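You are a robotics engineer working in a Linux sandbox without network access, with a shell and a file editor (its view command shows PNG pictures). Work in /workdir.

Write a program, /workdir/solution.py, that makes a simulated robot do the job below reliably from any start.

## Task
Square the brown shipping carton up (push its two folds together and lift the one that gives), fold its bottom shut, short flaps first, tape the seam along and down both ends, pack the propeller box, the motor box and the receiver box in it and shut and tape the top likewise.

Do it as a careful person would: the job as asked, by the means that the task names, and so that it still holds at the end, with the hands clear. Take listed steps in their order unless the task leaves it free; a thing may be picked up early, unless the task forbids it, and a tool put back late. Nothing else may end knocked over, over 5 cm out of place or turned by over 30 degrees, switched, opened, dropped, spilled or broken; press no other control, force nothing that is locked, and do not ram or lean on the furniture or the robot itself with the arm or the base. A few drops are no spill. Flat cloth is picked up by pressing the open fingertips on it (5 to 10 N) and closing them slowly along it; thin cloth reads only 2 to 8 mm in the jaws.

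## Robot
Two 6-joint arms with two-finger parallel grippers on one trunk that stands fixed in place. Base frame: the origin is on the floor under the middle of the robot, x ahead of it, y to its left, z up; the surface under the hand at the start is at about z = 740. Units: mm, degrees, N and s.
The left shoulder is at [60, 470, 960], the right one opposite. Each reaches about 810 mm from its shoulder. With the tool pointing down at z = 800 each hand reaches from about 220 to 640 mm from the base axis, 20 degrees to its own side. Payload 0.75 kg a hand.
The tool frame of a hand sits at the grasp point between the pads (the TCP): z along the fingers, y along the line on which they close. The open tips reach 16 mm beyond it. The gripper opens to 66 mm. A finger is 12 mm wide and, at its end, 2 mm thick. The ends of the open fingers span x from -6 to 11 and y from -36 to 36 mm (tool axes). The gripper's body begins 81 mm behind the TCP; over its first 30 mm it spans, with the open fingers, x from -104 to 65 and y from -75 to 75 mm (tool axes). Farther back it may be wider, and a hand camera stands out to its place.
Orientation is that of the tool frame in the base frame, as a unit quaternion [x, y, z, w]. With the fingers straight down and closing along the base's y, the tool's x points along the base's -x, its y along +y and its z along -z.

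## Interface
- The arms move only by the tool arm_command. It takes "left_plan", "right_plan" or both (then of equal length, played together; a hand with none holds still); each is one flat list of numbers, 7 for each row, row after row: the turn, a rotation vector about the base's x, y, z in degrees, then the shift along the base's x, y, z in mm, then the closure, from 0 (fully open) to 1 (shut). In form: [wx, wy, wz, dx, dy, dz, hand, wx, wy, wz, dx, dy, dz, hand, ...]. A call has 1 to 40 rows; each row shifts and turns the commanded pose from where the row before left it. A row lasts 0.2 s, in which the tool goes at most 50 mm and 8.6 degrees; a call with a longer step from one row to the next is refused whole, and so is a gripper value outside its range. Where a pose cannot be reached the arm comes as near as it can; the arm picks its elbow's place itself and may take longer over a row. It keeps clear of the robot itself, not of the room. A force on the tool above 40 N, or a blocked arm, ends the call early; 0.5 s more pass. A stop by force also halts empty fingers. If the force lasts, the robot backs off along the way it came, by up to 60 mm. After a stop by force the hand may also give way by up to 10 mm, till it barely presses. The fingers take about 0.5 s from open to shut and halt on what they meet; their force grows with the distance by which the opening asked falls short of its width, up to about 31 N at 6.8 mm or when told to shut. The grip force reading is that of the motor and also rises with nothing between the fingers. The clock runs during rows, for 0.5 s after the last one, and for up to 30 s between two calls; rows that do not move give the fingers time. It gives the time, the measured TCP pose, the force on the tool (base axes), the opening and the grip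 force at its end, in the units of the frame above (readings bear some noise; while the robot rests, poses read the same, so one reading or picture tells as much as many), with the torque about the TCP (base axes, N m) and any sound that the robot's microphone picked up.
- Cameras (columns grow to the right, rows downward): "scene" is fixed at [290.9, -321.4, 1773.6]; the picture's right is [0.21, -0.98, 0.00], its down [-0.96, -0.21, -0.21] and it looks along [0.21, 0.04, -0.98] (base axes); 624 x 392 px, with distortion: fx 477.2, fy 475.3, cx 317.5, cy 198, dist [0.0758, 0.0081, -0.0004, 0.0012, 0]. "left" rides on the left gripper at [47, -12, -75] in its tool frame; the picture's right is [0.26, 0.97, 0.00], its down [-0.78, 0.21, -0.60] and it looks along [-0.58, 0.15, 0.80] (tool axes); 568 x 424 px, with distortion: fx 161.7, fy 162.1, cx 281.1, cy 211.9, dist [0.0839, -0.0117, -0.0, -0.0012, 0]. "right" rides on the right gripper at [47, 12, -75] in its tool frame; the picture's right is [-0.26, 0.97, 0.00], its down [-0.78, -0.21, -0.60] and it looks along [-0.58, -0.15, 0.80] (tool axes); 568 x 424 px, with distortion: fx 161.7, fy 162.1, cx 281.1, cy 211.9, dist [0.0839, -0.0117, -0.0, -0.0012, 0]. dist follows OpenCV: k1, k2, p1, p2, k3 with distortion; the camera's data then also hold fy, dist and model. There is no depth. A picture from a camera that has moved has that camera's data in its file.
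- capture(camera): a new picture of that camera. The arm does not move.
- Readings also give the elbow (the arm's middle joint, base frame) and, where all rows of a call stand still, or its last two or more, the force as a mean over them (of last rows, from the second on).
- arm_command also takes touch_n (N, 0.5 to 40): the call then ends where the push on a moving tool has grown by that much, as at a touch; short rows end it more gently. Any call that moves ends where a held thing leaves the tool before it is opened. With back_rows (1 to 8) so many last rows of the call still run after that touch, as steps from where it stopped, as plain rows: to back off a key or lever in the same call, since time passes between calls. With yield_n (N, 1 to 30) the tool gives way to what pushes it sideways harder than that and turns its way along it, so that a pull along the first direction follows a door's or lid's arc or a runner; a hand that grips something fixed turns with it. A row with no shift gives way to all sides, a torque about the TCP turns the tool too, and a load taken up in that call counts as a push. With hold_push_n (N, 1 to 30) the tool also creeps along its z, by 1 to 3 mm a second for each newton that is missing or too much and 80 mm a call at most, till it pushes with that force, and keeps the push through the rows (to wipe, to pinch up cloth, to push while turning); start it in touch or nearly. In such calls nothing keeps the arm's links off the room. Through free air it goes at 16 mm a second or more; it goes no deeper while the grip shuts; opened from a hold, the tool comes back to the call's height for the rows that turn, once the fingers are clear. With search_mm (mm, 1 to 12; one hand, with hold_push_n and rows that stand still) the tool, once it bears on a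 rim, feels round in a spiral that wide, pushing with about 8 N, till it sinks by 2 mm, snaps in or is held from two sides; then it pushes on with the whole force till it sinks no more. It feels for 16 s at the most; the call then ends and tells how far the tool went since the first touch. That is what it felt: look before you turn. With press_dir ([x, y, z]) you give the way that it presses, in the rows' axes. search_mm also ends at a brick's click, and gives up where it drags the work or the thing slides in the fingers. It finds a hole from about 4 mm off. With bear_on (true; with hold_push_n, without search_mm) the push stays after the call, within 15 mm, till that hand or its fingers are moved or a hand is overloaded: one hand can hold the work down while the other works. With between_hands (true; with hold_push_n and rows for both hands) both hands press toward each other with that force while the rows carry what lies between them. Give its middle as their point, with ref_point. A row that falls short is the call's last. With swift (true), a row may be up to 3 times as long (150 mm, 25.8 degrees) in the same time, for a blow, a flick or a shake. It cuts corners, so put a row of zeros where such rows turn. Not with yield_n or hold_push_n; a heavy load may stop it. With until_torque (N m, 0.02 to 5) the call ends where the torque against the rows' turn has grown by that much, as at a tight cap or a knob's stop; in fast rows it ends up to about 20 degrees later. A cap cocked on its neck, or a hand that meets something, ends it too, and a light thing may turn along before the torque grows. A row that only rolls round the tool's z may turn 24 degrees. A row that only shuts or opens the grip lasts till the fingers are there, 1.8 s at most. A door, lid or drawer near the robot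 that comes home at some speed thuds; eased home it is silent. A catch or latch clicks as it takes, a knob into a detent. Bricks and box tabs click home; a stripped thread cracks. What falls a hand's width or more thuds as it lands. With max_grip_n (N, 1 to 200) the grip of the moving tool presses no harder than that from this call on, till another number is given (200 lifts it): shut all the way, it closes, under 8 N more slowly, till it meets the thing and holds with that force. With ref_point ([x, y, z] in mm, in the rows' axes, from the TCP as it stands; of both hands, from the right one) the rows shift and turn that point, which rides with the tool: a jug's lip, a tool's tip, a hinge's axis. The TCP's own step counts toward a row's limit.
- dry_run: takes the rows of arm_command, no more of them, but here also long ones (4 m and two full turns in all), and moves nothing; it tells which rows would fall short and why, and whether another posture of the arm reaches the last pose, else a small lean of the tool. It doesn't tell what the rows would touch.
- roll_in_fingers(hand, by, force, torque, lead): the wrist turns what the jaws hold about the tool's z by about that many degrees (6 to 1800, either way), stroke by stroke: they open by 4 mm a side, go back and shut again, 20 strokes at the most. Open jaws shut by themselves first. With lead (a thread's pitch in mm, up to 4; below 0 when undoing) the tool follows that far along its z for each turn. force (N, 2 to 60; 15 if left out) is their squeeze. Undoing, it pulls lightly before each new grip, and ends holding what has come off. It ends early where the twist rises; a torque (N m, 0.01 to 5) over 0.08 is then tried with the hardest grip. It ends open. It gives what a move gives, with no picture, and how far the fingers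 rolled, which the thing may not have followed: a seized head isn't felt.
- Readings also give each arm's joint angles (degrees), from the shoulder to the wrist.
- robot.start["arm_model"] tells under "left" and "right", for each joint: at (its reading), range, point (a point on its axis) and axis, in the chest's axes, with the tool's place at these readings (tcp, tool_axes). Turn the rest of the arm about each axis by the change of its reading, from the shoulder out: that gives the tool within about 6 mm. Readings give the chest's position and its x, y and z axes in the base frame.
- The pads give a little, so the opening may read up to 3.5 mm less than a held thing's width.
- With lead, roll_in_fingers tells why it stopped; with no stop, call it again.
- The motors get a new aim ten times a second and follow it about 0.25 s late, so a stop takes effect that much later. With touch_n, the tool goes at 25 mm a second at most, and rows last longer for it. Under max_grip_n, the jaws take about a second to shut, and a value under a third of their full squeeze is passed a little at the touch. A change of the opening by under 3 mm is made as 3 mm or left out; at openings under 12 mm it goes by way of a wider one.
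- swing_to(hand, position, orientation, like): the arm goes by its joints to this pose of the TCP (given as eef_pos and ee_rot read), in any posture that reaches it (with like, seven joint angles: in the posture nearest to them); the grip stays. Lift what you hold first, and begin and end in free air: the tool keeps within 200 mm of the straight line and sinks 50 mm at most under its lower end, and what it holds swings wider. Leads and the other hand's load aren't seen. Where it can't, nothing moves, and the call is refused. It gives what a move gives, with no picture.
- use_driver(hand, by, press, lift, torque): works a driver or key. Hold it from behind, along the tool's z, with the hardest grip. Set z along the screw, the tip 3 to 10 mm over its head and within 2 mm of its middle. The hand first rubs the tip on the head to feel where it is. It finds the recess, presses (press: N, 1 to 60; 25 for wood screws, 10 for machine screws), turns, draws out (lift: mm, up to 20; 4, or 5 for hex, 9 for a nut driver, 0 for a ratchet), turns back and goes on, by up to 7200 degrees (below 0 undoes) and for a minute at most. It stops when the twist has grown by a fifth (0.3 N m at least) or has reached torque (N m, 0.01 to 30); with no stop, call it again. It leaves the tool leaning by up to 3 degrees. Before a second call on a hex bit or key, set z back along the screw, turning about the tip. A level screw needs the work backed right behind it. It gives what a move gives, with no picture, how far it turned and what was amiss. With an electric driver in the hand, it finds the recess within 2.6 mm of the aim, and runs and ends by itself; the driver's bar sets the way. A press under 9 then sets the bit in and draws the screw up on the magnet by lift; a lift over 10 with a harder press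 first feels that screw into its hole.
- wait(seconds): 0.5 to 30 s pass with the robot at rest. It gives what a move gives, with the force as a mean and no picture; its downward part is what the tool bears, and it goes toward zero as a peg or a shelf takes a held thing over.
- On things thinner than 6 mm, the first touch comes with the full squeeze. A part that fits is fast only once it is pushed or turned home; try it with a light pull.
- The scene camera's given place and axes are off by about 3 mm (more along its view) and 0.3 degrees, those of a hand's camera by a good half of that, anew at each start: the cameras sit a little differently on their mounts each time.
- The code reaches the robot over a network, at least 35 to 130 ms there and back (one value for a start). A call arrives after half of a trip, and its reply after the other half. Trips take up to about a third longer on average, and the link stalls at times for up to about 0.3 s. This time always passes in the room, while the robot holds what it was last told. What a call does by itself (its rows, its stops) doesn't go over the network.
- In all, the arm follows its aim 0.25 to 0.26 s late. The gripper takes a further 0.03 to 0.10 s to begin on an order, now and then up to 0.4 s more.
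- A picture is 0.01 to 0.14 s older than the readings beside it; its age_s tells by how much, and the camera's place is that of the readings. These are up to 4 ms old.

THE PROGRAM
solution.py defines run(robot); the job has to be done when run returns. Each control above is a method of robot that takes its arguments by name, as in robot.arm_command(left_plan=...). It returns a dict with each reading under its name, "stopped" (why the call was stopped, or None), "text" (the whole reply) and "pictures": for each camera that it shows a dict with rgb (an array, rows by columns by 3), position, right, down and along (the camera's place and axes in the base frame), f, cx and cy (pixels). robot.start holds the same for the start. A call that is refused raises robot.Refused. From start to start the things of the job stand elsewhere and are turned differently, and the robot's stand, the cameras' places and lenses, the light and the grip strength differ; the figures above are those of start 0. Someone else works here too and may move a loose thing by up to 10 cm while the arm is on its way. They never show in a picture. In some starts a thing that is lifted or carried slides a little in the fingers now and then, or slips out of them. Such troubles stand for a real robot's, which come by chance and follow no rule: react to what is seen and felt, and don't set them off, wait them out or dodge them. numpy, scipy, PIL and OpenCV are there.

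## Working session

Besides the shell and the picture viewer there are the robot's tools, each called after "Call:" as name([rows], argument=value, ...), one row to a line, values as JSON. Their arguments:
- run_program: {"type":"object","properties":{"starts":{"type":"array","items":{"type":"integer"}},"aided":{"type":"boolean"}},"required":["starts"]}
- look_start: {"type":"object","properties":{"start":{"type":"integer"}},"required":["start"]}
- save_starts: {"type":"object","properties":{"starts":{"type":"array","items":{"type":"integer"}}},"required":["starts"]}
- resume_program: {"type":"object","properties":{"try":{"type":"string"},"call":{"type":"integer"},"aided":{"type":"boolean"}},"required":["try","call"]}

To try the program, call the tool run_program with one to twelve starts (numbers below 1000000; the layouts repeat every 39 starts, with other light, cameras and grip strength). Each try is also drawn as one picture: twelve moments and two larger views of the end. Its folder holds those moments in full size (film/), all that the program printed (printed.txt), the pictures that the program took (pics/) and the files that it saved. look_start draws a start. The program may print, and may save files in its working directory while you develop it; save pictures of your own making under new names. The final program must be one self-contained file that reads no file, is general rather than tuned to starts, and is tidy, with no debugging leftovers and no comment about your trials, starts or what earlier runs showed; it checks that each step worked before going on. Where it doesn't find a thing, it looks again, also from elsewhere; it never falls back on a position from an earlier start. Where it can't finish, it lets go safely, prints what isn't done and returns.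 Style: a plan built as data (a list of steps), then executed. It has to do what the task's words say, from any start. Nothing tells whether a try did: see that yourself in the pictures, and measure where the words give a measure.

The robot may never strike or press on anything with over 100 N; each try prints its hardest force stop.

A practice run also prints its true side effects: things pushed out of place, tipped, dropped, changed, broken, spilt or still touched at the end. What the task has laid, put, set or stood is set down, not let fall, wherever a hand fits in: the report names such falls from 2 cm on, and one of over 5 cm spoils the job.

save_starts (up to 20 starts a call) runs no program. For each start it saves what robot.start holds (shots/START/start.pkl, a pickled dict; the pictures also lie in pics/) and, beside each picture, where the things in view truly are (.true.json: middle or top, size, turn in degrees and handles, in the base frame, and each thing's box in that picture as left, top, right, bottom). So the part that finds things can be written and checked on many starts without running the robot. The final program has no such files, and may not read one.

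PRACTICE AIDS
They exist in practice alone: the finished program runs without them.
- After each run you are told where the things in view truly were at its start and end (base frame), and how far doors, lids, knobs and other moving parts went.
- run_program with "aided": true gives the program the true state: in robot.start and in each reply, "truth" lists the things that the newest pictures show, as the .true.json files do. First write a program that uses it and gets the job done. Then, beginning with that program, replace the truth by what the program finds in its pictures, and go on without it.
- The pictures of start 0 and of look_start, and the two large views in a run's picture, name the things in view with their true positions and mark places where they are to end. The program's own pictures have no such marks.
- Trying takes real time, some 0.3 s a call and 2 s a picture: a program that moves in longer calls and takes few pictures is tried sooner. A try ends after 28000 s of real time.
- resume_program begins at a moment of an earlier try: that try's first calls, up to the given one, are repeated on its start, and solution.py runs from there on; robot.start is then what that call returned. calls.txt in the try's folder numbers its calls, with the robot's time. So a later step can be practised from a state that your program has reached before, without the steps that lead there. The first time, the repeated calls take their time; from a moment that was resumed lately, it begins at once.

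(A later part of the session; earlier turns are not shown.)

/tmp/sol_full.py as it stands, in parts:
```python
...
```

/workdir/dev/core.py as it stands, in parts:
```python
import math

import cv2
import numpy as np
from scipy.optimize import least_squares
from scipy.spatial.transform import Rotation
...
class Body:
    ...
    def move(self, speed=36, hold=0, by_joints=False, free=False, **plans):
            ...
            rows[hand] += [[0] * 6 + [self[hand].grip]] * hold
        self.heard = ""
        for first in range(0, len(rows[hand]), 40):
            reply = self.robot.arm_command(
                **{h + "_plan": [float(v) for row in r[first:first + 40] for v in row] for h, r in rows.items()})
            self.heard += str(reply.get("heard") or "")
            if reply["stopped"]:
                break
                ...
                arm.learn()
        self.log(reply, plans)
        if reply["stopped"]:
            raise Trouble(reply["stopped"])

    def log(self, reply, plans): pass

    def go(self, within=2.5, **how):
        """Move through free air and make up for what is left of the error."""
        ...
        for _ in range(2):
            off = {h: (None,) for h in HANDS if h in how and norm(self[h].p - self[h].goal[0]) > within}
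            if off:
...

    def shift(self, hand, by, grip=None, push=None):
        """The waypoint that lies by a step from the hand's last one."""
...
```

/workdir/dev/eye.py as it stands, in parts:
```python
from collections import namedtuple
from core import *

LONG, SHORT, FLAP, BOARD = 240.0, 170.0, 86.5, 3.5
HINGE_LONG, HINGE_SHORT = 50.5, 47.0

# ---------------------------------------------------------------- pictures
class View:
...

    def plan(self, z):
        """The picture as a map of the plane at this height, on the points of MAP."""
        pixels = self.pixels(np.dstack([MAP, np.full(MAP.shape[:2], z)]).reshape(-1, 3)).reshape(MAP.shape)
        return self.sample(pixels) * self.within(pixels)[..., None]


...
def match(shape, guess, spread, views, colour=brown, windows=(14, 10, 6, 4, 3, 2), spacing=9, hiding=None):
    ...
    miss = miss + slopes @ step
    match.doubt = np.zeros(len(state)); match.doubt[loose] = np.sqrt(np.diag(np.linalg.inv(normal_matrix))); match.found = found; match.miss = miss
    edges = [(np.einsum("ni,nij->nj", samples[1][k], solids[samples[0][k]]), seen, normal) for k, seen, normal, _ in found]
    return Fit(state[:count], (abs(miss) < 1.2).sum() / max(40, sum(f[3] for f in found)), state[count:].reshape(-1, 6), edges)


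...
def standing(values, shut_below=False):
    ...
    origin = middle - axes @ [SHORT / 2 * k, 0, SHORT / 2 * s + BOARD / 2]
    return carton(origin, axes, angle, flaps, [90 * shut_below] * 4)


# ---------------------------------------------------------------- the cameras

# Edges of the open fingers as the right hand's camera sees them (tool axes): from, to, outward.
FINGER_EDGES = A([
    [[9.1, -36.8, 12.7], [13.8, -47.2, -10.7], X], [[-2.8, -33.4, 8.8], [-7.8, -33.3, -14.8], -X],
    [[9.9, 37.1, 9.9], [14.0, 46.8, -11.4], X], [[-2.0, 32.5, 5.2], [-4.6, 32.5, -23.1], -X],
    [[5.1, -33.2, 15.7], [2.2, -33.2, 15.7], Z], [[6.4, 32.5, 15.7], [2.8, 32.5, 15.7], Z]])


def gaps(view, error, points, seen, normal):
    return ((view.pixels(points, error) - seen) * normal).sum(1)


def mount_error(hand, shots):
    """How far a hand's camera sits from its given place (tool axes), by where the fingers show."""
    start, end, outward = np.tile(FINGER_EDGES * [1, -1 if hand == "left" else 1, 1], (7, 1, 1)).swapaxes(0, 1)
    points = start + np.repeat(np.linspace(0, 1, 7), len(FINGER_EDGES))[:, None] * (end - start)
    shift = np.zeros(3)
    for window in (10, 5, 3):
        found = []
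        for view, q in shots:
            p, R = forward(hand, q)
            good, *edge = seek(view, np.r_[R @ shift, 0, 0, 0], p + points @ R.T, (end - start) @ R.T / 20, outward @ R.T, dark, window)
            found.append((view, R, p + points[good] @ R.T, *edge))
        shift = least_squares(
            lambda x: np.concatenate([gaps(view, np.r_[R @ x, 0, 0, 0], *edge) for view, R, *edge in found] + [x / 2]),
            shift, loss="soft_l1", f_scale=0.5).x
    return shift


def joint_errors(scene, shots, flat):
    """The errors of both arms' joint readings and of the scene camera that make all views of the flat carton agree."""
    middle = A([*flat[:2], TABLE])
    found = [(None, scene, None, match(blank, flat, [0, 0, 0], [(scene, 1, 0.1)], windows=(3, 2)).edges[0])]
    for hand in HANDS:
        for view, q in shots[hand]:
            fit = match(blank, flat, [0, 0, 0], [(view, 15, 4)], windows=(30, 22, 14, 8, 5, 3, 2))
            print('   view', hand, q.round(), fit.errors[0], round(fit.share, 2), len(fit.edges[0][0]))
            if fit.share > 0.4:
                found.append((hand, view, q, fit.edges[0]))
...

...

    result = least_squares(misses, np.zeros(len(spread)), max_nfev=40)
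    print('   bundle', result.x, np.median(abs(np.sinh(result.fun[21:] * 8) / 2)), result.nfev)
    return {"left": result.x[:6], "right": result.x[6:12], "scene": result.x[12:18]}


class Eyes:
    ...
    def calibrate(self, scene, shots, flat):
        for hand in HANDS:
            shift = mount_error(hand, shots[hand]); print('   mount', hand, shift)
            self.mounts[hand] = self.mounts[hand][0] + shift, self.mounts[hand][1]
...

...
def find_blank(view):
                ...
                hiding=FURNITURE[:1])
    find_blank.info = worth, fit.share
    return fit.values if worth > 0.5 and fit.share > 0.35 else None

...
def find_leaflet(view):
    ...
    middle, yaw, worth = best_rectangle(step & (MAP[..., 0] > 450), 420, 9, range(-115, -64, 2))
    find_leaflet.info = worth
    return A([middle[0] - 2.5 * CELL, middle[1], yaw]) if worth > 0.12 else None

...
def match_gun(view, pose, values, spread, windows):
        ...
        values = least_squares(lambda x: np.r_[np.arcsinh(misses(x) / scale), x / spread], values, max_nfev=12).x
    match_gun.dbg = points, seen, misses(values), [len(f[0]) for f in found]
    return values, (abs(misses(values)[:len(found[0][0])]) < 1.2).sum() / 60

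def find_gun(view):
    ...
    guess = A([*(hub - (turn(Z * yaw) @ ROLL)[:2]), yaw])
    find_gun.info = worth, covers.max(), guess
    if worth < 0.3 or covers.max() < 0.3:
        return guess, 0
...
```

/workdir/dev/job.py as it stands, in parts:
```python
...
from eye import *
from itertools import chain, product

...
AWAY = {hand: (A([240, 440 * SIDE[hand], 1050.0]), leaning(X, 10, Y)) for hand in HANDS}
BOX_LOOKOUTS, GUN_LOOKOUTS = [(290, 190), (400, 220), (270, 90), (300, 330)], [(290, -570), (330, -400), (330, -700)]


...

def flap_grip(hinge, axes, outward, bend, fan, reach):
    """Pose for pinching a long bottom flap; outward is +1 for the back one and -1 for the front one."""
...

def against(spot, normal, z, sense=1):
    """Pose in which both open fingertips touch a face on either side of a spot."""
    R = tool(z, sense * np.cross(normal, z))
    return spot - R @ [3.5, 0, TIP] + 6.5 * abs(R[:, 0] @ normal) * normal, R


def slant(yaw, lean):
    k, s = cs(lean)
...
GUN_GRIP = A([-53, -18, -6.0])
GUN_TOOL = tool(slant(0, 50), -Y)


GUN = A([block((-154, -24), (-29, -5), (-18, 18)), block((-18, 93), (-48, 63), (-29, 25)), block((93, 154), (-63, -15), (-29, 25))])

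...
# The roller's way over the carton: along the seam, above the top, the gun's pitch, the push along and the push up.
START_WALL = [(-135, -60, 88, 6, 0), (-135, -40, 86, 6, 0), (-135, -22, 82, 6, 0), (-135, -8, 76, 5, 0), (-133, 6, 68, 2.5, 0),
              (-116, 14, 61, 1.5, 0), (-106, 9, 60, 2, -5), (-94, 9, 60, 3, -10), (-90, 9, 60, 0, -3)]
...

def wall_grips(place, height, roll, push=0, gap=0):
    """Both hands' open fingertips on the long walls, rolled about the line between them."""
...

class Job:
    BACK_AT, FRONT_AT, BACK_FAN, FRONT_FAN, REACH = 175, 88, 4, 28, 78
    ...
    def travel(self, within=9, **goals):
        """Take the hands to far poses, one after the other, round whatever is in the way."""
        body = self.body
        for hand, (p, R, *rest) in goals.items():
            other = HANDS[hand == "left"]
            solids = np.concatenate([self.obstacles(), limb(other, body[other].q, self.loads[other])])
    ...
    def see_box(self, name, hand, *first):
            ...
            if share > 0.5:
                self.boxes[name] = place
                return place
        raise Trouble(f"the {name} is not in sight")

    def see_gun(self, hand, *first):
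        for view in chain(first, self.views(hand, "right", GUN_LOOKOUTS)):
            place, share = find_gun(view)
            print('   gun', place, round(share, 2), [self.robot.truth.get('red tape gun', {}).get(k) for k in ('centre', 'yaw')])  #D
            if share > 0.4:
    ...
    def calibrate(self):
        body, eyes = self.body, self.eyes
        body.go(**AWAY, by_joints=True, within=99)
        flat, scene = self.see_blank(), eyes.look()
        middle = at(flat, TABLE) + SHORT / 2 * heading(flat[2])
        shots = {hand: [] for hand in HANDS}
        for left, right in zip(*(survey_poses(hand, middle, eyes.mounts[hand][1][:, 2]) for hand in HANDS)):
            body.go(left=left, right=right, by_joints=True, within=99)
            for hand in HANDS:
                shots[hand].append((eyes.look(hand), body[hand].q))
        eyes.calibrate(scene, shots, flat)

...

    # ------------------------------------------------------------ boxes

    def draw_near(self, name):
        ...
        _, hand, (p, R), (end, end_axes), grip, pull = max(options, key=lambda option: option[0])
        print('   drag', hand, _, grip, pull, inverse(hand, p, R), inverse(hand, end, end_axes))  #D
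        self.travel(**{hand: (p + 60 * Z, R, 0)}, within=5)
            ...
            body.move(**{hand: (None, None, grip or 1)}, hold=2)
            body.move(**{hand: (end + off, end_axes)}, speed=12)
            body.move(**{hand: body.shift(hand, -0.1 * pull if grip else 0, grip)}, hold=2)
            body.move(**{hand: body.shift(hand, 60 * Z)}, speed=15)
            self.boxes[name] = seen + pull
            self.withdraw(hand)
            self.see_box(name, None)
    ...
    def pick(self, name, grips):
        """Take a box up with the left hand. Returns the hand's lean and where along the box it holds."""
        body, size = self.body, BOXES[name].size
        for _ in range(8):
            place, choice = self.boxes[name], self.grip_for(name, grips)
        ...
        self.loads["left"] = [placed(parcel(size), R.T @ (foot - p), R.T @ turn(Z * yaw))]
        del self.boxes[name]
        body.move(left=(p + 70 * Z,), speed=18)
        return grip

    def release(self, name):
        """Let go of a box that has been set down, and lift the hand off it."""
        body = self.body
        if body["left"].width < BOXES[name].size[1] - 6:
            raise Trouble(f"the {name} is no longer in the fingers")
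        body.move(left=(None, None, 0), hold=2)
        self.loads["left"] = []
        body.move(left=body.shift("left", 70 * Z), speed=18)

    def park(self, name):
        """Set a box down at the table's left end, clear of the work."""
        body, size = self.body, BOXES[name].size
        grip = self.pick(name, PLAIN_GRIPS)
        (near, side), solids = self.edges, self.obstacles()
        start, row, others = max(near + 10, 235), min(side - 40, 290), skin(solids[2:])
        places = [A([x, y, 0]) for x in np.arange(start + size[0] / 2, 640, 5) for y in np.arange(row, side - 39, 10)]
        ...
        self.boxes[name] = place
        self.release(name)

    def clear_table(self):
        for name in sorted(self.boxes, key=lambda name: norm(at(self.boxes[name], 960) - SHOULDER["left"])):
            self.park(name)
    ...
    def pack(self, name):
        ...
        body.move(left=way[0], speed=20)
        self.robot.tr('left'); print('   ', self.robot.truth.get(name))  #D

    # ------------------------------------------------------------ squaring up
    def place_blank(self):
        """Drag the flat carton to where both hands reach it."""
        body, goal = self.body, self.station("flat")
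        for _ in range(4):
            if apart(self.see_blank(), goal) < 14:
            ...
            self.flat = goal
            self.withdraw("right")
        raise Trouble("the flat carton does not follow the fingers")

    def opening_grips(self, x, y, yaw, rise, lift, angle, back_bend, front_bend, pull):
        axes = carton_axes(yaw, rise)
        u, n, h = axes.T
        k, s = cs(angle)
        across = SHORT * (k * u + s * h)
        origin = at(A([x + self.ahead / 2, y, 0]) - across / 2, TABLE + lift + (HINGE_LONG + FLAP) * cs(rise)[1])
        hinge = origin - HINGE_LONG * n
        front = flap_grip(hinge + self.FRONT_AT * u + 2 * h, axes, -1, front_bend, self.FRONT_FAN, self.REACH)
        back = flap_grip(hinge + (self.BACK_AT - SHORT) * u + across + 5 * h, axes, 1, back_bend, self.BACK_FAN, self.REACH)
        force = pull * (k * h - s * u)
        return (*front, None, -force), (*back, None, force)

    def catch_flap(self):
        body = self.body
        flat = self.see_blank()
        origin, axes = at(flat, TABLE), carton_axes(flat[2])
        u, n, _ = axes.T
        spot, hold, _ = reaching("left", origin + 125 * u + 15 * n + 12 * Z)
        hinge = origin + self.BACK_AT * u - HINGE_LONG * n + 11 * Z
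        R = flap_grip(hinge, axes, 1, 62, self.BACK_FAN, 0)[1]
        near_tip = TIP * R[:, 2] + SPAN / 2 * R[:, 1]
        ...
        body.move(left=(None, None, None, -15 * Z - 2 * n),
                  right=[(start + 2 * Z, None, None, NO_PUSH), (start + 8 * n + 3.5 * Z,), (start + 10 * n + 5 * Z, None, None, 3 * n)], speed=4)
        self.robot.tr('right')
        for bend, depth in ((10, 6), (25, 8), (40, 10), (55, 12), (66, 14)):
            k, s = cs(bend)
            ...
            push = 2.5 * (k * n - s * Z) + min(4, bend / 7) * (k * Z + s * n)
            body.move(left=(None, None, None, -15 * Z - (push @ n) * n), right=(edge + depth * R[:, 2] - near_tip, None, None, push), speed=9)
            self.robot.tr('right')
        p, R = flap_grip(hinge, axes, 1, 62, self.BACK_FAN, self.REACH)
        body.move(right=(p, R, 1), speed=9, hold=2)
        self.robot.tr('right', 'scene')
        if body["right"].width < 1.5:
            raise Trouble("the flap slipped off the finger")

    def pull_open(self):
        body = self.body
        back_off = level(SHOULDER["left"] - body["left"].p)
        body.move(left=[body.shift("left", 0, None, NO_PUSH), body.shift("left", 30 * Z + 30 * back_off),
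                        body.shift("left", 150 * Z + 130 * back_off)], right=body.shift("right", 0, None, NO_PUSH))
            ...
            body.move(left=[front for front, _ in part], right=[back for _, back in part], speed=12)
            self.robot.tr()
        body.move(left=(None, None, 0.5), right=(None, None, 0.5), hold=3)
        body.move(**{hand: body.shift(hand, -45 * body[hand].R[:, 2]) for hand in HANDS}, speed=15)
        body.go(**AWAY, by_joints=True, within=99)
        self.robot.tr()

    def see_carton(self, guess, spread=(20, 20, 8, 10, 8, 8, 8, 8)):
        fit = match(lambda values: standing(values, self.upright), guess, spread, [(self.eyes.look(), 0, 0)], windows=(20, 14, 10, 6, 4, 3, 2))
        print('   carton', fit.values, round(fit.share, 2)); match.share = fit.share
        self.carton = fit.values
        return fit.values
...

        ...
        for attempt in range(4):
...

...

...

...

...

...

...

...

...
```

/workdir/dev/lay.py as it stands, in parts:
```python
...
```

```bash
cd /workdir; cat > dev/TL <<'E'
#!/bin/bash
# tape log: dir
awk '/== tape/{f=1} /== return/{f=0} f' $1/log.txt | grep -v -E "route|saved|==|truth|roller" | sed -E 's/R p\[[^]]*\] e\[[^]]*\] r\[[^]]*\] //; s/ w2[0-9]//; s/slip \[([^]]*)\] 0...//; s/ cant/ c/; s/ +/ /g' | awk '/^\[/{if(l)print l; l=$0; next}{l=l $0} END{print l}' | cut -c1-130
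E
chmod +x dev/TL; dev/TL runs/079_start9; python3 -c "
from PIL import Image
a=Image.open('runs/079_start9/tabs1.png'); a.resize((a.width*2,a.height*2),Image.LANCZOS).save('v/e.png')"
```

```text
[391 661s] F[-10 -1 -6]
[392 663s] F[-11 -6 -4] ro [-157 -1 -57] true [-156 -1 -55] psi 91 c -0
[394 664s] F[15 6 -6]
[395 665s] F[4 2 -10]
[396 666s] rip F[18 5 -5] ro [-138 -2 -61] true [-138 -4 -63] psi 87 c 0
[398 668s] snap, rip F[7 0 -11] ro [-137 -3 -41] true [-139 -4 -43] psi 85 c -0
[400 669s] rip F[18 6 -5] ro [-137 -2 -23] true [-138 -3 -25] psi 82 c -0
[402 670s] rip F[16 5 -4] ro [-136 1 -8] true [-140 -2 -10] psi 75 c 0
[404 672s] F[12 8 -2] ro [-129 -2 11] true [-132 -4 8] psi 69 c -0
[406 674s] F[9 9 0] ro [-105 -5 16] true [-101 -6 15] psi 67 c -1
[408 675s] rip F[6 8 2] ro [-100 4 14] true [-97 4 12] psi 62 c -0
[410 677s] F[7 4 8] ro [-95 4 13] true [-93 5 12] psi 60 c 1
[412 678s] F[-1 -3 -8] ro [-88 5 14] true [-84 5 12] psi 64 c -0
[414 682s] L p[366 -30 863] e[3 1 0] r[0 0 0] F[6 -4 21] w66
[415 684s] rip F[2 0 7] ro [-80 -1 15] true [-77 1 12] psi 52 c 1
[417 686s] rip F[2 -1 6] ro [-52 -2 15] true [-52 -2 12] psi 41 c 1
[419 688s] rip F[1 -7 4] ro [-15 -1 16] true [-15 -0 12] psi 37 c 1
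[421 690s] rip F[2 -7 4] ro [23 0 16] true [23 -0 12] psi 37 c 2
[423 692s] rip F[2 -6 5] ro [60 -0 15] true [58 1 13] psi 35 c 2
[425 694s] rip F[2 -7 4] ro [96 1 15] true [94 -1 12] psi 35 c 1
[427 695s] rip F[2 -7 1] ro [115 -1 15] true [114 -2 11] psi 35 c -0
[429 696s] F[2 -9 -4] ro [144 -1 -2] true [144 -3 -4] psi 42 c -1
[431 698s] F[3 -9 -4] ro [136 -1 11] true [134 -4 9] psi 35 c -2
[433 699s] F[3 -8 -2] ro [139 0 6] true [138 -1 4] psi 34 c -1
[435 700s] F[3 -8 -2] ro [137 1 0] true [135 -0 -3] psi 32 c -1
[437 701s] F[-3 1 0] ro [135 -0 -12] true [133 -2 -15] psi 33 c -2
[439 703s] F[-5 1 0] ro [134 1 -33] true [134 -1 -37] psi 35 c -2
[441 704s] snap, rip F[0 -5 -1] ro [133 1 -50] true [134 -1 -53] psi 35 c -2
[443 705s] F[-1 -4 1] ro [134 2 -61] true [132 0 -63] psi 34 c -2
[445 707s] snap F[-7 11 -10] ro [135 0 -61] true [134 -1 -62] psi 48 c -2
[447 712s] F[-4 8 -3]
[449 714s] L p[390 -5 915] e[2 0 -7] r[0 1 0] F[0 -1 -5] w66
```

View /workdir/v/e.png

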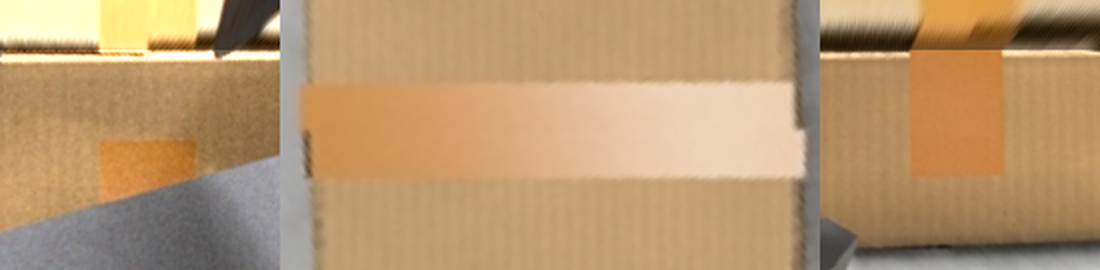

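```bash
cd /workdir; python3 - <<'E'
s=open('dev/job.py').read()
i=s.index('START_WALL = '); j=s.index('def wall_grips')
s=s[:i]+'''START_WALL = [(-135, -45, 88, 6, 0), (-135, -26, 84, 6, 0), (-135, -8, 76, 5, 0), (-133, 6, 68, 2.5, 0),
              (-116, 14, 61, 1.5, 0), (-106, 9, 60, 2, -5), (-94, 9, 60, 3, -10), (-90, 9, 60, 0, -3)]
SEAM = [(-80, 9, 52, 3, -10), (-50, 9, 42, 3, -10), (-15, 9, 38, 3, -10), (20, 9, 36, 3, -10), (55, 9, 34, 3, -10),
        (84, 9, 31, 3, -9), (102, 10, 29, 3, -6), (116, 11, 27, 2, -3)]
END_WALL = [(128, 9, 25, 0, -2), (137, 0, 23, -1, -1), (137, -10, 22, -5, -1), (135, -25, 22, -7, -1), (135, -42, 22, -7, -1)]
CUT = [(135, -42, 34, -7, 0), (135, -42, 45, -7, 0), (138, -42, 56, -7, 0), (143, -42, 68, -6, 0)]


'''+s[j:]
s=s.replace("self.roller_at(-160, -60, 88)","self.roller_at(-160, -45, 88)").replace("self.roller_at(-146, -60, 88)","self.roller_at(-146, -45, 88)").replace("self.roller_at(160, -45, 55)","self.roller_at(160, -32, 55)")
open('dev/job.py','w').write(s)
E
cp /tmp/sol_full.py solution.py; python3 /tmp/f.py 9 | awk '/== tape/{f=1} /== return/{f=0} f' | grep hh | tail -11
cat > solution.py <<'E'
import sys; sys.path.insert(0,'/workdir/dev')
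from tp import *
steps=['tape','return_gun',(away,'left'),tabs]
def run(robot):
    play(robot,Job,steps,'077_start9/390.pkl')
E
```

```text
        hh 190 plat 74 tab 87 thing 999 r[109  25 101 -78  76  50] q6>74
        hh 197 plat 58 tab 87 thing 999 r[110  29 100 -79  78  51] q6>77
        hh 189 plat 43 tab 87 thing 999 r[109  31 100 -80  79  53] q6>79
        hh 180 plat 27 tab 87 thing 999 r[108  33 101 -80  79  55] q6>78
        hh 180 plat 10 tab 87 thing 999 r[108  35 100 -81  78  57] q6>78
        hh 159 plat 18 tab 87 thing 999 r[103  24 105 -77  69  56] q6>68
        hh 143 plat 66 tab 87 thing 999 r[ 98  15 109 -72  59  53] q6>59
        hh 131 plat 105 tab 87 thing 999 r[ 90   7 112 -64  49  47] q6>48
        hh 118 plat 131 tab 87 thing 999 r[ 81   1 113 -48  38  34] q6>37
        hh 130 plat 131 tab 87 thing 999 r[114 -13 116 -58  76  42] q6>41
        hh 283 plat 132 tab 95 thing 999 l[-40  37  76 -58  60  98] q6>53
```

Call:
resume_program(try="077_start9", call=390, aided=true)

```text
start 9: the program ran to its end; ended at 770 s after 69 calls; force stops 0; side effects: none; picture: runs/080_start9/film.png
truly, at the start (base frame, mm): brown shipping carton middle [385.0, -105.0, 742.0], turned -90.0 degrees; propeller box middle [475.0, 112.0, 757.0], turned -89.0 degrees; brown shipping carton inside top [340.0, -105.0, 828.0], turned -90.0 degrees; motor box middle [356.0, 182.0, 760.0], turned 141.0 degrees; receiver box middle [572.0, 143.0, 755.0], turned 165.0 degrees; brown shipping carton back wall middle [385.0, -275.0, 752.0], turned to 178.0 degrees (shut 90.0, open 0.0); brown shipping carton back bottom flap middle [291.0, -275.0, 752.0], turned to 0.0 degrees (shut 90.0, open 0.0); brown shipping carton back top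 flap middle [479.0, -275.0, 752.0], turned to 0.0 degrees (shut 90.0, open 0.0); brown shipping carton front bottom flap middle [291.0, -105.0, 742.0], turned to 0.0 degrees (shut 90.0, open 0.0); brown shipping carton left wall middle [385.0, -70.0, 749.0], turned to 2.0 degrees (shut 90.0, open 0.0); brown shipping carton left bottom flap middle [295.0, -70.0, 749.0], turned to 0.0 degrees (shut 90.0, open 0.0); brown shipping carton front top flap middle [479.0, -105.0, 742.0], turned to 0.0 degrees (shut 90.0, open 0.0); brown shipping carton left top flap middle [475.0, -70.0, 749.0], turned to 0.0 degrees (shut 90.0, open 0.0); red tape gun middle [404.0, -546.0, 769.0], turned 10.0 degrees; leaflet middle [764.0, -190.0, 873.0], turned -90.0 degrees
truly, at the end (base frame, mm): brown shipping carton middle [391.0, -23.0, 792.0], turned -19.0 degrees; red tape gun middle [412.0, -540.0, 769.0], turned 13.0 degrees; brown shipping carton back wall middle [340.0, -189.0, 792.0], turned to 92.0 degrees (shut 90.0, open 0.0); brown shipping carton back top flap middle [354.0, -148.0, 843.0], turned to 90.2 degrees (shut 90.0, open 0.0); brown shipping carton left top flap middle [292.0, -79.0, 836.0], turned to 93.8 degrees (shut 90.0, open 0.0); brown shipping carton right top flap middle [439.0, -133.0, 837.0], turned to 93.2 degrees (shut 90.0, open 0.0)
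truly, parts that move: brown shipping carton back wall turns from 90 (shut) to 0 (open) degrees: 178 at the start, 92 to 178 on the way, 92 at the end; brown shipping carton back bottom flap turns from 90 (shut) to 0 (open) degrees: 0 at the start, 0 to 90 on the way, 90 at the end; brown shipping carton back top flap turns from 90 (shut) to 0 (open) degrees: 0 at the start, 0 to 90.4 on the way, 90.2 at the end; brown shipping carton front bottom flap turns from 90 (shut) to 0 (open) degrees: 0 at the start, 0 to 0 on the way, 0 at the end; brown shipping carton left wall turns from 90 (shut) to 0 (open) degrees: 2 at the start, 2 to 88 on the way, 88 at the end; brown shipping carton left bottom flap turns from 90 (shut) to 0 (open) degrees: 0 at the start, 0 to 0 on the way, 0 at the end; brown shipping carton front top flap turns from 90 (shut) to 0 (open) degrees: 0 at the start, 0 to 90.4 on the way, 90.4 at the end; brown shipping carton left top flap turns from 90 (shut) to 0 (open) degrees: 0 at the start, 0 to 93.8 on the way, 93.8 at the end
```

```bash
cd /workdir; dev/TL runs/080_start9 | sed -n '4,7p;18,40p'; python3 -c "
from PIL import Image
a=Image.open('runs/080_start9/tabs1.png'); a.resize((a.width*2,a.height*2),Image.LANCZOS).save('v/e.png')"
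```

```text
[395 665s] F[3 2 -10]
[396 666s] rip F[17 6 -4] ro [-138 -2 -47] true [-139 -4 -48] psi 86 c 0
[398 668s] rip F[18 5 -6] ro [-137 -3 -27] true [-137 -4 -29] psi 84 c -0
[400 669s] rip F[17 6 -5] ro [-137 1 -6] true [-138 -2 -9] psi 76 c -0
[421 691s] rip F[2 -7 4] ro [58 2 16] true [58 3 12] psi 35 c 2
[423 693s] rip F[2 -8 4] ro [91 -0 15] true [90 -1 12] psi 32 c 1
[425 694s] rip F[4 -7 1] ro [113 -2 15] true [110 -3 12] psi 31 c -0
[427 695s] F[4 -8 -3] ro [147 -1 -10] true [145 -2 -12] psi 39 c -2
[429 697s] F[3 -8 -2] ro [134 -0 9] true [131 -2 6] psi 28 c -2
[431 698s] F[4 -8 -2] ro [139 1 1] true [137 -1 -2] psi 26 c -2
[433 700s] rip F[-4 3 0] ro [136 2 -11] true [134 -0 -14] psi 26 c -2
[435 701s] F[-6 2 0] ro [135 3 -27] true [134 3 -31] psi 26 c -2
[437 702s] rip F[-5 2 0] ro [135 2 -45] true [134 -0 -49] psi 26 c -2
[439 704s] snap, rip F[-6 10 -8] ro [134 3 -48] true [134 1 -52] psi 40 c -2
[441 709s] snap F[-3 8 -3]
[443 711s] L p[389 -4 916] e[1 0 -6] r[0 0 0] F[0 -1 -5] w66
```

View /workdir/v/e.png

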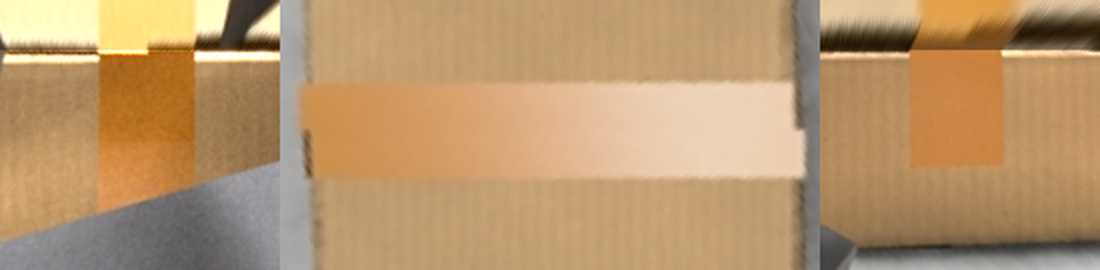

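```bash
cd /workdir
for s in 9 12; do awk '/== fold_short/{f=1} /== fold_long/{f=0} f' runs/076_start$s/log.txt | grep '^\[' | sed -E 's/p\[[^]]*\] //g; s/ r\[[^]]*\]//g' | sed -n '4,11p' | cut -c1-100; done;  awk '/== fold_long/{f=1} /== take/{f=0} f' runs/077_start9/log.txt | grep '^\[' | sed -E 's/p\[[^]]*\] //g; s/ r\[[^]]*\]//g' | cut -c1-100; awk '/== turn_over/{f=1} /== spread/{f=0} f' runs/076_start9/log.txt | grep -E '^\[|carton' | sed -E 's/p\[[^]]*\] //g; s/ r\[[^]]*\]//g' | cut -c1-100; grep -h "w[0-9] " runs/076_start9/log.txt | sed -E 's/.* (w[0-9]) .*/\1/' | sort | uniq -c; grep -h "   carton" runs/07[6-7]*/log.txt | awk '{print $NF}' | sort -n | head -8 | tr '\n' ' '
```

```text
[127 200s]  L e[0 0 -2] F[17 -9 3] w66 R e[0 -1 -2] F[1 1 -5] w66
[128 201s]  L e[1 1 1] F[16 -9 3] w66 R e[0 0 0] F[-4 -8 -4] w66
[129 202s]  L e[4 4 -1] F[18 -7 4] w66 R e[-2 0 -2] F[-5 -10 -2] w66
[130 203s]  L e[3 4 -2] F[10 -2 1] w66 R e[-3 1 -3] F[-7 -10 0] w66
[131 204s]  L e[4 4 1] F[12 -4 4] w66 R e[-3 1 -2] F[-5 -8 3] w66
[132 206s]  L e[-1 -1 -2] F[6 -5 6] w66 R e[-1 1 -2] F[-4 -4 4] w65
[133 213s]  L e[4 2 4] F[0 -2 4] w66 R e[-2 1 -3] F[-1 -4 1] w66
[135 216s]  L e[1 0 0] F[-7 6 -4] w66 R e[-2 0 -3] F[2 2 -6] w66
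[129 211s]  L e[0 0 -2] F[4 -3 -3] w66
[130 212s]  L e[0 2 0] F[18 -10 4] w66 R e[-1 0 -1] F[-4 -8 -3] w66
[131 214s]  L e[4 5 0] F[17 -7 3] w66 R e[-4 0 -3] F[-7 -10 -3] w66
[132 215s]  L e[4 6 -1] F[16 -6 4] w66 R e[-5 1 -5] F[-7 -10 0] w66
[133 216s]  L e[2 5 1] F[14 -6 4] w66 R e[-5 1 -4] F[-6 -10 0] w66
[134 218s]  L e[-4 0 -1] F[8 -5 5] w65 R e[-3 2 -2] F[-4 -6 4] w66
[135 225s]  L e[3 5 3] F[-1 -2 4] w66 R e[-3 0 -4] F[-2 -6 1] w66
[137 228s]  L e[-1 0 2] F[-8 6 -5] w66 R e[-2 1 -5] F[0 1 -6] w66
[360 607s]  L e[-2 -1 -8] F[-6 6 3] w66
[361 611s]  R e[1 -1 0] F[1 1 4] w66
[362 612s]  L e[-2 0 -2] F[-6 8 2] w66 R e[2 1 0] F[-4 -3 2] w66
[363 613s]  L e[1 1 0] F[-5 4 -1] w66
[364 614s]  R e[0 0 -1] F[6 3 -6] w66
[365 615s]  L e[2 0 0] F[-7 8 4] w66 R e[3 1 2] F[1 -1 -6] w66
[366 618s]  L e[0 -4 2] F[-3 9 2] w66 R e[1 -3 -1] F[-6 -10 1] w65
[368 620s]  L e[2 -1 -2] F[1 -1 2] w66 R e[2 -1 1] F[-6 -8 13] w66
[370 622s]  L e[0 -1 -5] F[1 0 -5] w66 R e[2 -1 1] F[0 -2 18] w66
[371 625s]  L e[1 0 -3] F[-4 11 3] w66 R e[2 0 1] F[-2 -5 6] w66
[373 627s]  L e[7 4 -7] F[-5 13 5] w65 R e[2 0 0] F[5 4 12] w66
[375 629s]  L e[0 -1 0] F[-4 6 10] w66 R e[2 0 1] F[3 5 14] w66
[377 630s]  L e[-1 -2 0] F[-1 0 19] w66 R e[2 -1 1] F[-1 0 -4] w66
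[378 632s]  R e[3 -3 -1] F[3 4 -4] w66
[379 634s]  R e[-3 -3 3] F[5 1 3] w66
   carton [ 370.8 -106.7 -199.7   88.1   90.    90.    90.    90. ] 0.88
[244 386s]  L e[3 0 -5] F[-8 6 5] w66
[245 391s]  R e[-1 -1 -6] F[3 0 3] w66
[246 392s]  L e[1 0 -2] F[-9 6 5] w66 R e[1 0 -1] F[-2 -1 -8] w66
[247 394s]  L e[3 1 2] F[6 8 -3] w66 R e[3 0 2] F[-7 -13 -2] w66
[249 397s]  L e[0 -1 -5] F[9 4 -7] w66 R e[0 -2 0] F[-7 -11 3] w66
[251 405s]  L e[0 1 -5] F[7 6 -6] w66 R e[0 0 -4] F[8 -8 -7] w66
[253 408s]  L e[2 1 1] F[-5 14 7] w66 R e[3 0 1] F[-5 -15 8] w66
[255 410s]  L e[-1 1 -2] F[5 -3 -9] w66 R e[0 0 -4] F[6 3 -9] w66
[256 417s]  L e[-4 -2 1] F[4 -1 3] w66
[257 424s]  R e[-3 1 1] F[5 1 3] w66
   carton [ 384.2    3.1 -179.8   91.2    0.7    3.5    4.5    0.7] 0.91
      2 w3
0.61 0.69 0.82 0.82 0.86 0.86 0.87 0.87 
```

```bash
cd /workdir; cp dev/job.py dev/job_080.py; cp dev/eye.py dev/eye_080.py; python3 - <<'E'
def edit(path, pairs):
    s=open(path).read()
    for a,b in pairs:
        assert s.count(a)==1,(path,a,s.count(a)); s=s.replace(a,b)
    open(path,'w').write(s)
edit('dev/core.py',[
('''        self.heard = ""
''','''        self.heard = []
'''),
('''            self.heard += str(reply.get("heard") or "")
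''','''            self.heard += str(reply.get("heard") or "").replace(",", " ").split()
'''),
('''        self.log(reply, plans)
''','''        self.log(reply, plans)  #D
'''),
('''    def log(self, reply, plans): pass

''','''    def log(self, reply, plans): pass  #D
#D
'''),
('''    def shift(self, hand, by, grip=None, push=None):''','''    def lag(self, *hands):
        """How far the worst of these hands is from where it was sent."""
        return max(norm(self[hand].p - self[hand].goal[0]) for hand in hands)

    def shift(self, hand, by, grip=None, push=None):'''),
('''if h in how and norm(self[h].p - self[h].goal[0]) > within}''','''if h in how and self.lag(h) > within}'''),
])
edit('dev/rig.py',[("{self.heard}{","{','.join(self.heard)}{")])
edit('dev/eye.py',[
('''    match.doubt = np.zeros(len(state)); match.doubt[loose] = np.sqrt(np.diag(np.linalg.inv(normal_matrix))); match.found = found; match.miss = miss
''',''),
('''    def plan(self, z):
        """The picture as a map of the plane at this height, on the points of MAP."""
        pixels = self.pixels(np.dstack([MAP, np.full(MAP.shape[:2], z)]).reshape(-1, 3)).reshape(MAP.shape)
        return self.sample(pixels) * self.within(pixels)[..., None]
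''','''    def colours(self, grid):
        """What the picture shows at a grid of points; black where they lie outside it."""
        pixels = self.pixels(grid.reshape(-1, 3)).reshape(*grid.shape[:2], 2)
        return self.sample(pixels) * self.within(pixels)[..., None]

    def plan(self, z):
        """The picture as a map of the plane at this height, on the points of MAP."""
        return self.colours(np.dstack([MAP, np.full(MAP.shape[:2], z)]))
'''),
('''    return carton(origin, axes, angle, flaps, [90 * shut_below] * 4)

''','''    return carton(origin, axes, angle, flaps, [90 * shut_below] * 4)


def silhouette(view, solids):
    corners = solids[:, None, 0] + A(list(product((0, 1), repeat=3))) @ solids[:, 1:]
    mask = np.zeros(view.rgb.shape[:2], np.uint8)
    for points in view.pixels(corners.reshape(-1, 3)).reshape(-1, 8, 2).clip(-2000, 2000):
        cv2.fillConvexPoly(mask, cv2.convexHull(points.round().astype(np.int32)), 1)
    return mask > 0


def find_carton(view, guess, spread, shut_below):
    """Fit the standing carton to a picture; if it is not where it was guessed, breed better guesses by its silhouette."""
    def shape(values):
        return standing(values, shut_below)

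    def fit(start):
        return match(shape, start, spread, [(view, 0, 0)], windows=(20, 14, 10, 6, 4, 3, 2))

    first = fit(guess)
    if first.share > 0.62:
        return first
    tone, rng, brood = warmth(view.rgb), np.random.default_rng(0), guess[None]
    card = np.where((tone > 0.1) & (tone < 0.55), 1.0, -1.0 * (view.rgb.mean(2) > 60))
    for scale in np.geomspace(1, 0.06, 18):
        steps = scale * rng.normal(size=(100, 8)) * [60, 60, 25, 0 if shut_below else 20, 35, 35, 35, 35]
        brood = np.vstack([brood, brood[rng.integers(len(brood), size=100)] + steps * (rng.random((100, 8)) < 0.6)])
        brood[:, 3:] = brood[:, 3:].clip([25, -45, -10, -45, -10], [120, 90, 95, 90, 95])
        brood = A(sorted(brood, key=lambda v: abs(v - guess)[2:].sum() - card[silhouette(view, shape(v))].sum())[:8])
    return max(first, fit(brood[0]), key=lambda result: result.share)


def taped(view, start, along, across, length):
    """The share of a line on the carton that has the two edges of a tape on either side of it."""
    s, t = np.mgrid[0:length:2, -46:47][..., None]
    rgb = np.log(cv2.blur(view.colours(start + s * along + t * across), (3, 3)) + 10)
    step = rgb[:, 9:] - rgb[:, :-9]
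    return ((step[:, :-TAPE] * step[:, TAPE:]).sum(2) < -0.005).mean(0).max()

'''),
('''HINGE_LONG, HINGE_SHORT = 50.5, 47.0
''','''HINGE_LONG, HINGE_SHORT, TAPE = 50.5, 47.0, 48
'''),
('''from collections import namedtuple
from core import *
''','''from core import *  #D
'''),
('''            print('   view', hand, q.round(), fit.errors[0], round(fit.share, 2), len(fit.edges[0][0]))
''',''),
('''    print('   bundle', result.x, np.median(abs(np.sinh(result.fun[21:] * 8) / 2)), result.nfev)
''','''    print('   bundle', result.x, np.median(abs(np.sinh(result.fun[21:] * 8) / 2)), len(found))  #D
'''),
("; print('   mount', hand, shift)",""),
('''    find_blank.info = worth, fit.share
''',''),
('''    find_leaflet.info = worth
''',''),
('''    match_gun.dbg = points, seen, misses(values), [len(f[0]) for f in found]
''',''),
('''    find_gun.info = worth, covers.max(), guess
''',''),
])
edit('dev/core.py',[('''import math

''','''import math
from collections import namedtuple
from itertools import chain, product

''')])

edit('dev/job.py',[
('''import sys; sys.path.insert(0,'/workdir/dev')
from eye import *
from itertools import chain, product

''','''from eye import *  #D
# ---------------------------------------------------------------- poses and ways

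'''),
('''BOX_LOOKOUTS, GUN_LOOKOUTS = [(290, 190), (400, 220), (270, 90), (300, 330)], [(290, -570), (330, -400), (330, -700)]
''','''BOX_LOOKOUTS = [(290, 190), (400, 220), (270, 90), (300, 330)]
GUN_LOOKOUTS = [(290, -570), (330, -400), (330, -700)]
CARTON_LOOKOUTS = [(270, -230), (380, -330)]
'''),
('''def against(spot, normal, z, sense=1):
    """Pose in which both open fingertips touch a face on either side of a spot."""
    R = tool(z, sense * np.cross(normal, z))
    return spot - R @ [3.5, 0, TIP] + 6.5 * abs(R[:, 0] @ normal) * normal, R


''','''def wall_lookouts(hand, mount, spot, outward, solids):
    """Poses, the best first, in which a hand's camera sees a spot on a wall above its fingers."""
    place, axes = mount
    options = []
    for swing, rise, reach, roll in product((0, -25, 25, -50, 50), (20, 35, 50), (140, 190), range(0, 360, 30)):
        back = -slant(bearing(-outward) + swing, 90 - rise)
        R = turn(roll * back) @ tool(-back, Z) @ tool(axes @ [0, -0.5, 1], Y).T
        eye = spot + reach * back
        p = eye - R @ place
        if ease(hand, p, R) > 10 and entry(solids, eye, A([spot + 4 * outward - 20 * Z - eye]))[0] > 1:
            free = distance(skin(limb(hand, inverse(hand, p, R), []), 30), solids)
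            if free > 15:
                options.append((min(free, 30) + 15 * back @ outward, p, R))
    return [option[1:] for option in sorted(options, key=lambda option: -option[0])]


'''),
('''GUN_TOOL = tool(slant(0, 50), -Y)


GUN''','''GUN_TOOL = tool(slant(0, 50), -Y)
GUN'''),
('''START_WALL = [(-135, -45, 88''','''START_WALL = [(-135, -43, 88'''),
('''(84, 9, 31, 3, -9), (102, 10, 29, 3, -6), (116, 11, 27, 2, -3)]
END_WALL = [(128, 9, 25, 0, -2), (137, 0, 23, -1, -1), (137, -10, 22, -5, -1), (135, -25, 22, -7, -1), (135, -42, 22, -7, -1)]
CUT = [(135, -42, 34, -7, 0), (135, -42, 45, -7, 0), (138, -42, 56, -7, 0), (143, -42, 68, -6, 0)]''',
'''(84, 9, 31, 3, -9), (99, 10, 29, 3, -6), (110, 11, 27, 2, -3)]
END_WALL = [(126, 9, 25, 0, -2), (137, 0, 23, -1, -1), (137, -10, 22, -5, -1), (135, -25, 22, -7, -1), (135, -39, 22, -7, -1)]
CUT = [(135, -38, 34, -7, 0), (135, -38, 45, -7, 0), (138, -38, 56, -7, 0), (143, -38, 68, -6, 0)]'''),
])
s=open('dev/job.py').read()
s=s[:s.index('class Job:')]+'''# ---------------------------------------------------------------- the job

class Job:
    """What is known of the scene, the steps of the work and their checks."""

    def __init__(self, robot):
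        self.robot, self.body = robot, Body(robot)
        self.eyes = Eyes(robot, self.body)
        self.flat = self.carton = self.gun = self.leaflet = None  # where the things were last seen
        self.boxes, self.parked = {}, set()
        self.loads = {hand: [] for hand in HANDS}  # the solids that each hand carries, in its axes
        self.held = self.gun_home = self.edges = self.top = None
        self.upright, self.ahead, self.drift, self.slip = False, 0, 0, np.zeros(6)

    def station(self, name):
        place, drift = STATIONS[name]
        place = place + self.ahead * A([*drift, 0])
        if self.carton is not None:
            place[2] = self.carton[2] + wrap(place[2] - self.carton[2])
        return place

    def rim_middle(self):
        return at(self.carton, TABLE + 2 * HINGE_LONG + (0 if self.upright else FLAP))

    def obstacles(self, but=None):
        parts = [FURNITURE]
        if self.flat is not None:
            parts.append(blank(self.flat) if self.carton is None else standing(self.carton, self.upright))
        parts += [lying(BOXES[name].size, place) for name, place in self.boxes.items() if name != but]
        if self.leaflet is not None:
            parts.append(leaflet(self.leaflet))
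        if self.gun is not None and not self.loads["right"]:
            parts.append(placed(GUN, at(self.gun, GUN_HEIGHT), turn(Z * self.gun[2])))
        return np.concatenate(parts)

    def travel(self, within=9, **goals):
        """Take the hands to far poses, one after the other, round whatever is in the way."""
        body = self.body
        for hand, (p, R, *rest) in goals.items():
            other = HANDS[hand == "left"]
            solids = np.concatenate([self.obstacles(), limb(other, body[other].q, self.loads[other])])
            way = route(hand, body[hand].aim, body[hand].solve(p, R, None), self.loads[hand], solids)
            body.go(**{hand: [(*forward(hand, q), *rest[:1]) for q in way]}, by_joints=True, within=within)

    def withdraw(self, *hands):
        """Take hands out of the way and out of the scene camera's view."""
        self.travel(**{hand: AWAY[hand] for hand in hands if norm(self.body[hand].p - AWAY[hand][0]) > 40}, within=99)

    def recover(self):
        """After trouble: ease off, get clear, and set down whatever is still held."""
        body = self.body
        for hand in HANDS:
            arm = body[hand]
            if arm.width < 12:
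                self.unload(hand)
            grip = None if self.loads[hand] else max(0, 1 - (arm.width + 22) / SPAN)
            ways = [(arm.p, arm.R, grip, NO_PUSH)], [(arm.p + 50 * Z - 25 * arm.R[:, 2],)], [(arm.p + 50 * Z,)]
            for way in ways:
                with suppress(Trouble):
                    body.move(**{hand: way}, speed=12, hold=2)
                    if way is not ways[0]:
                        break
        if self.loads["left"]:
            self.set_down()
        if self.loads["right"]:
            self.return_gun()
        self.withdraw(*HANDS)

    def unload(self, hand):
        self.loads[hand], self.body[hand].weight, self.body[hand].point = [], (NO_PUSH, NO_PUSH), NO_PUSH

    # ------------------------------------------------------------ looking

    def views(self, first, hand, places):
        """Pictures to search in, each taken only if the ones before didn't do: from where a hand is, then from elsewhere."""
        if first:
            yield self.eyes.look(first)
        self.withdraw(*(h for h in HANDS if not self.loads[h] and not self.body[h].push.any()))
        yield self.eyes.look()
        for place in places:
            self.travel(**{hand: lookout(*place)}, within=99)
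            yield self.eyes.look(hand)

    def see_blank(self):
        for view in self.views(None, "right", CARTON_LOOKOUTS):
            place = find_blank(view)
            print('   blank', place, self.robot.truth.get('c', {}).get('centre'), self.robot.truth.get('c', {}).get('yaw'))  #D
            if place is not None:
                self.flat = place
                return place
        raise Trouble("the flat carton is not in sight")

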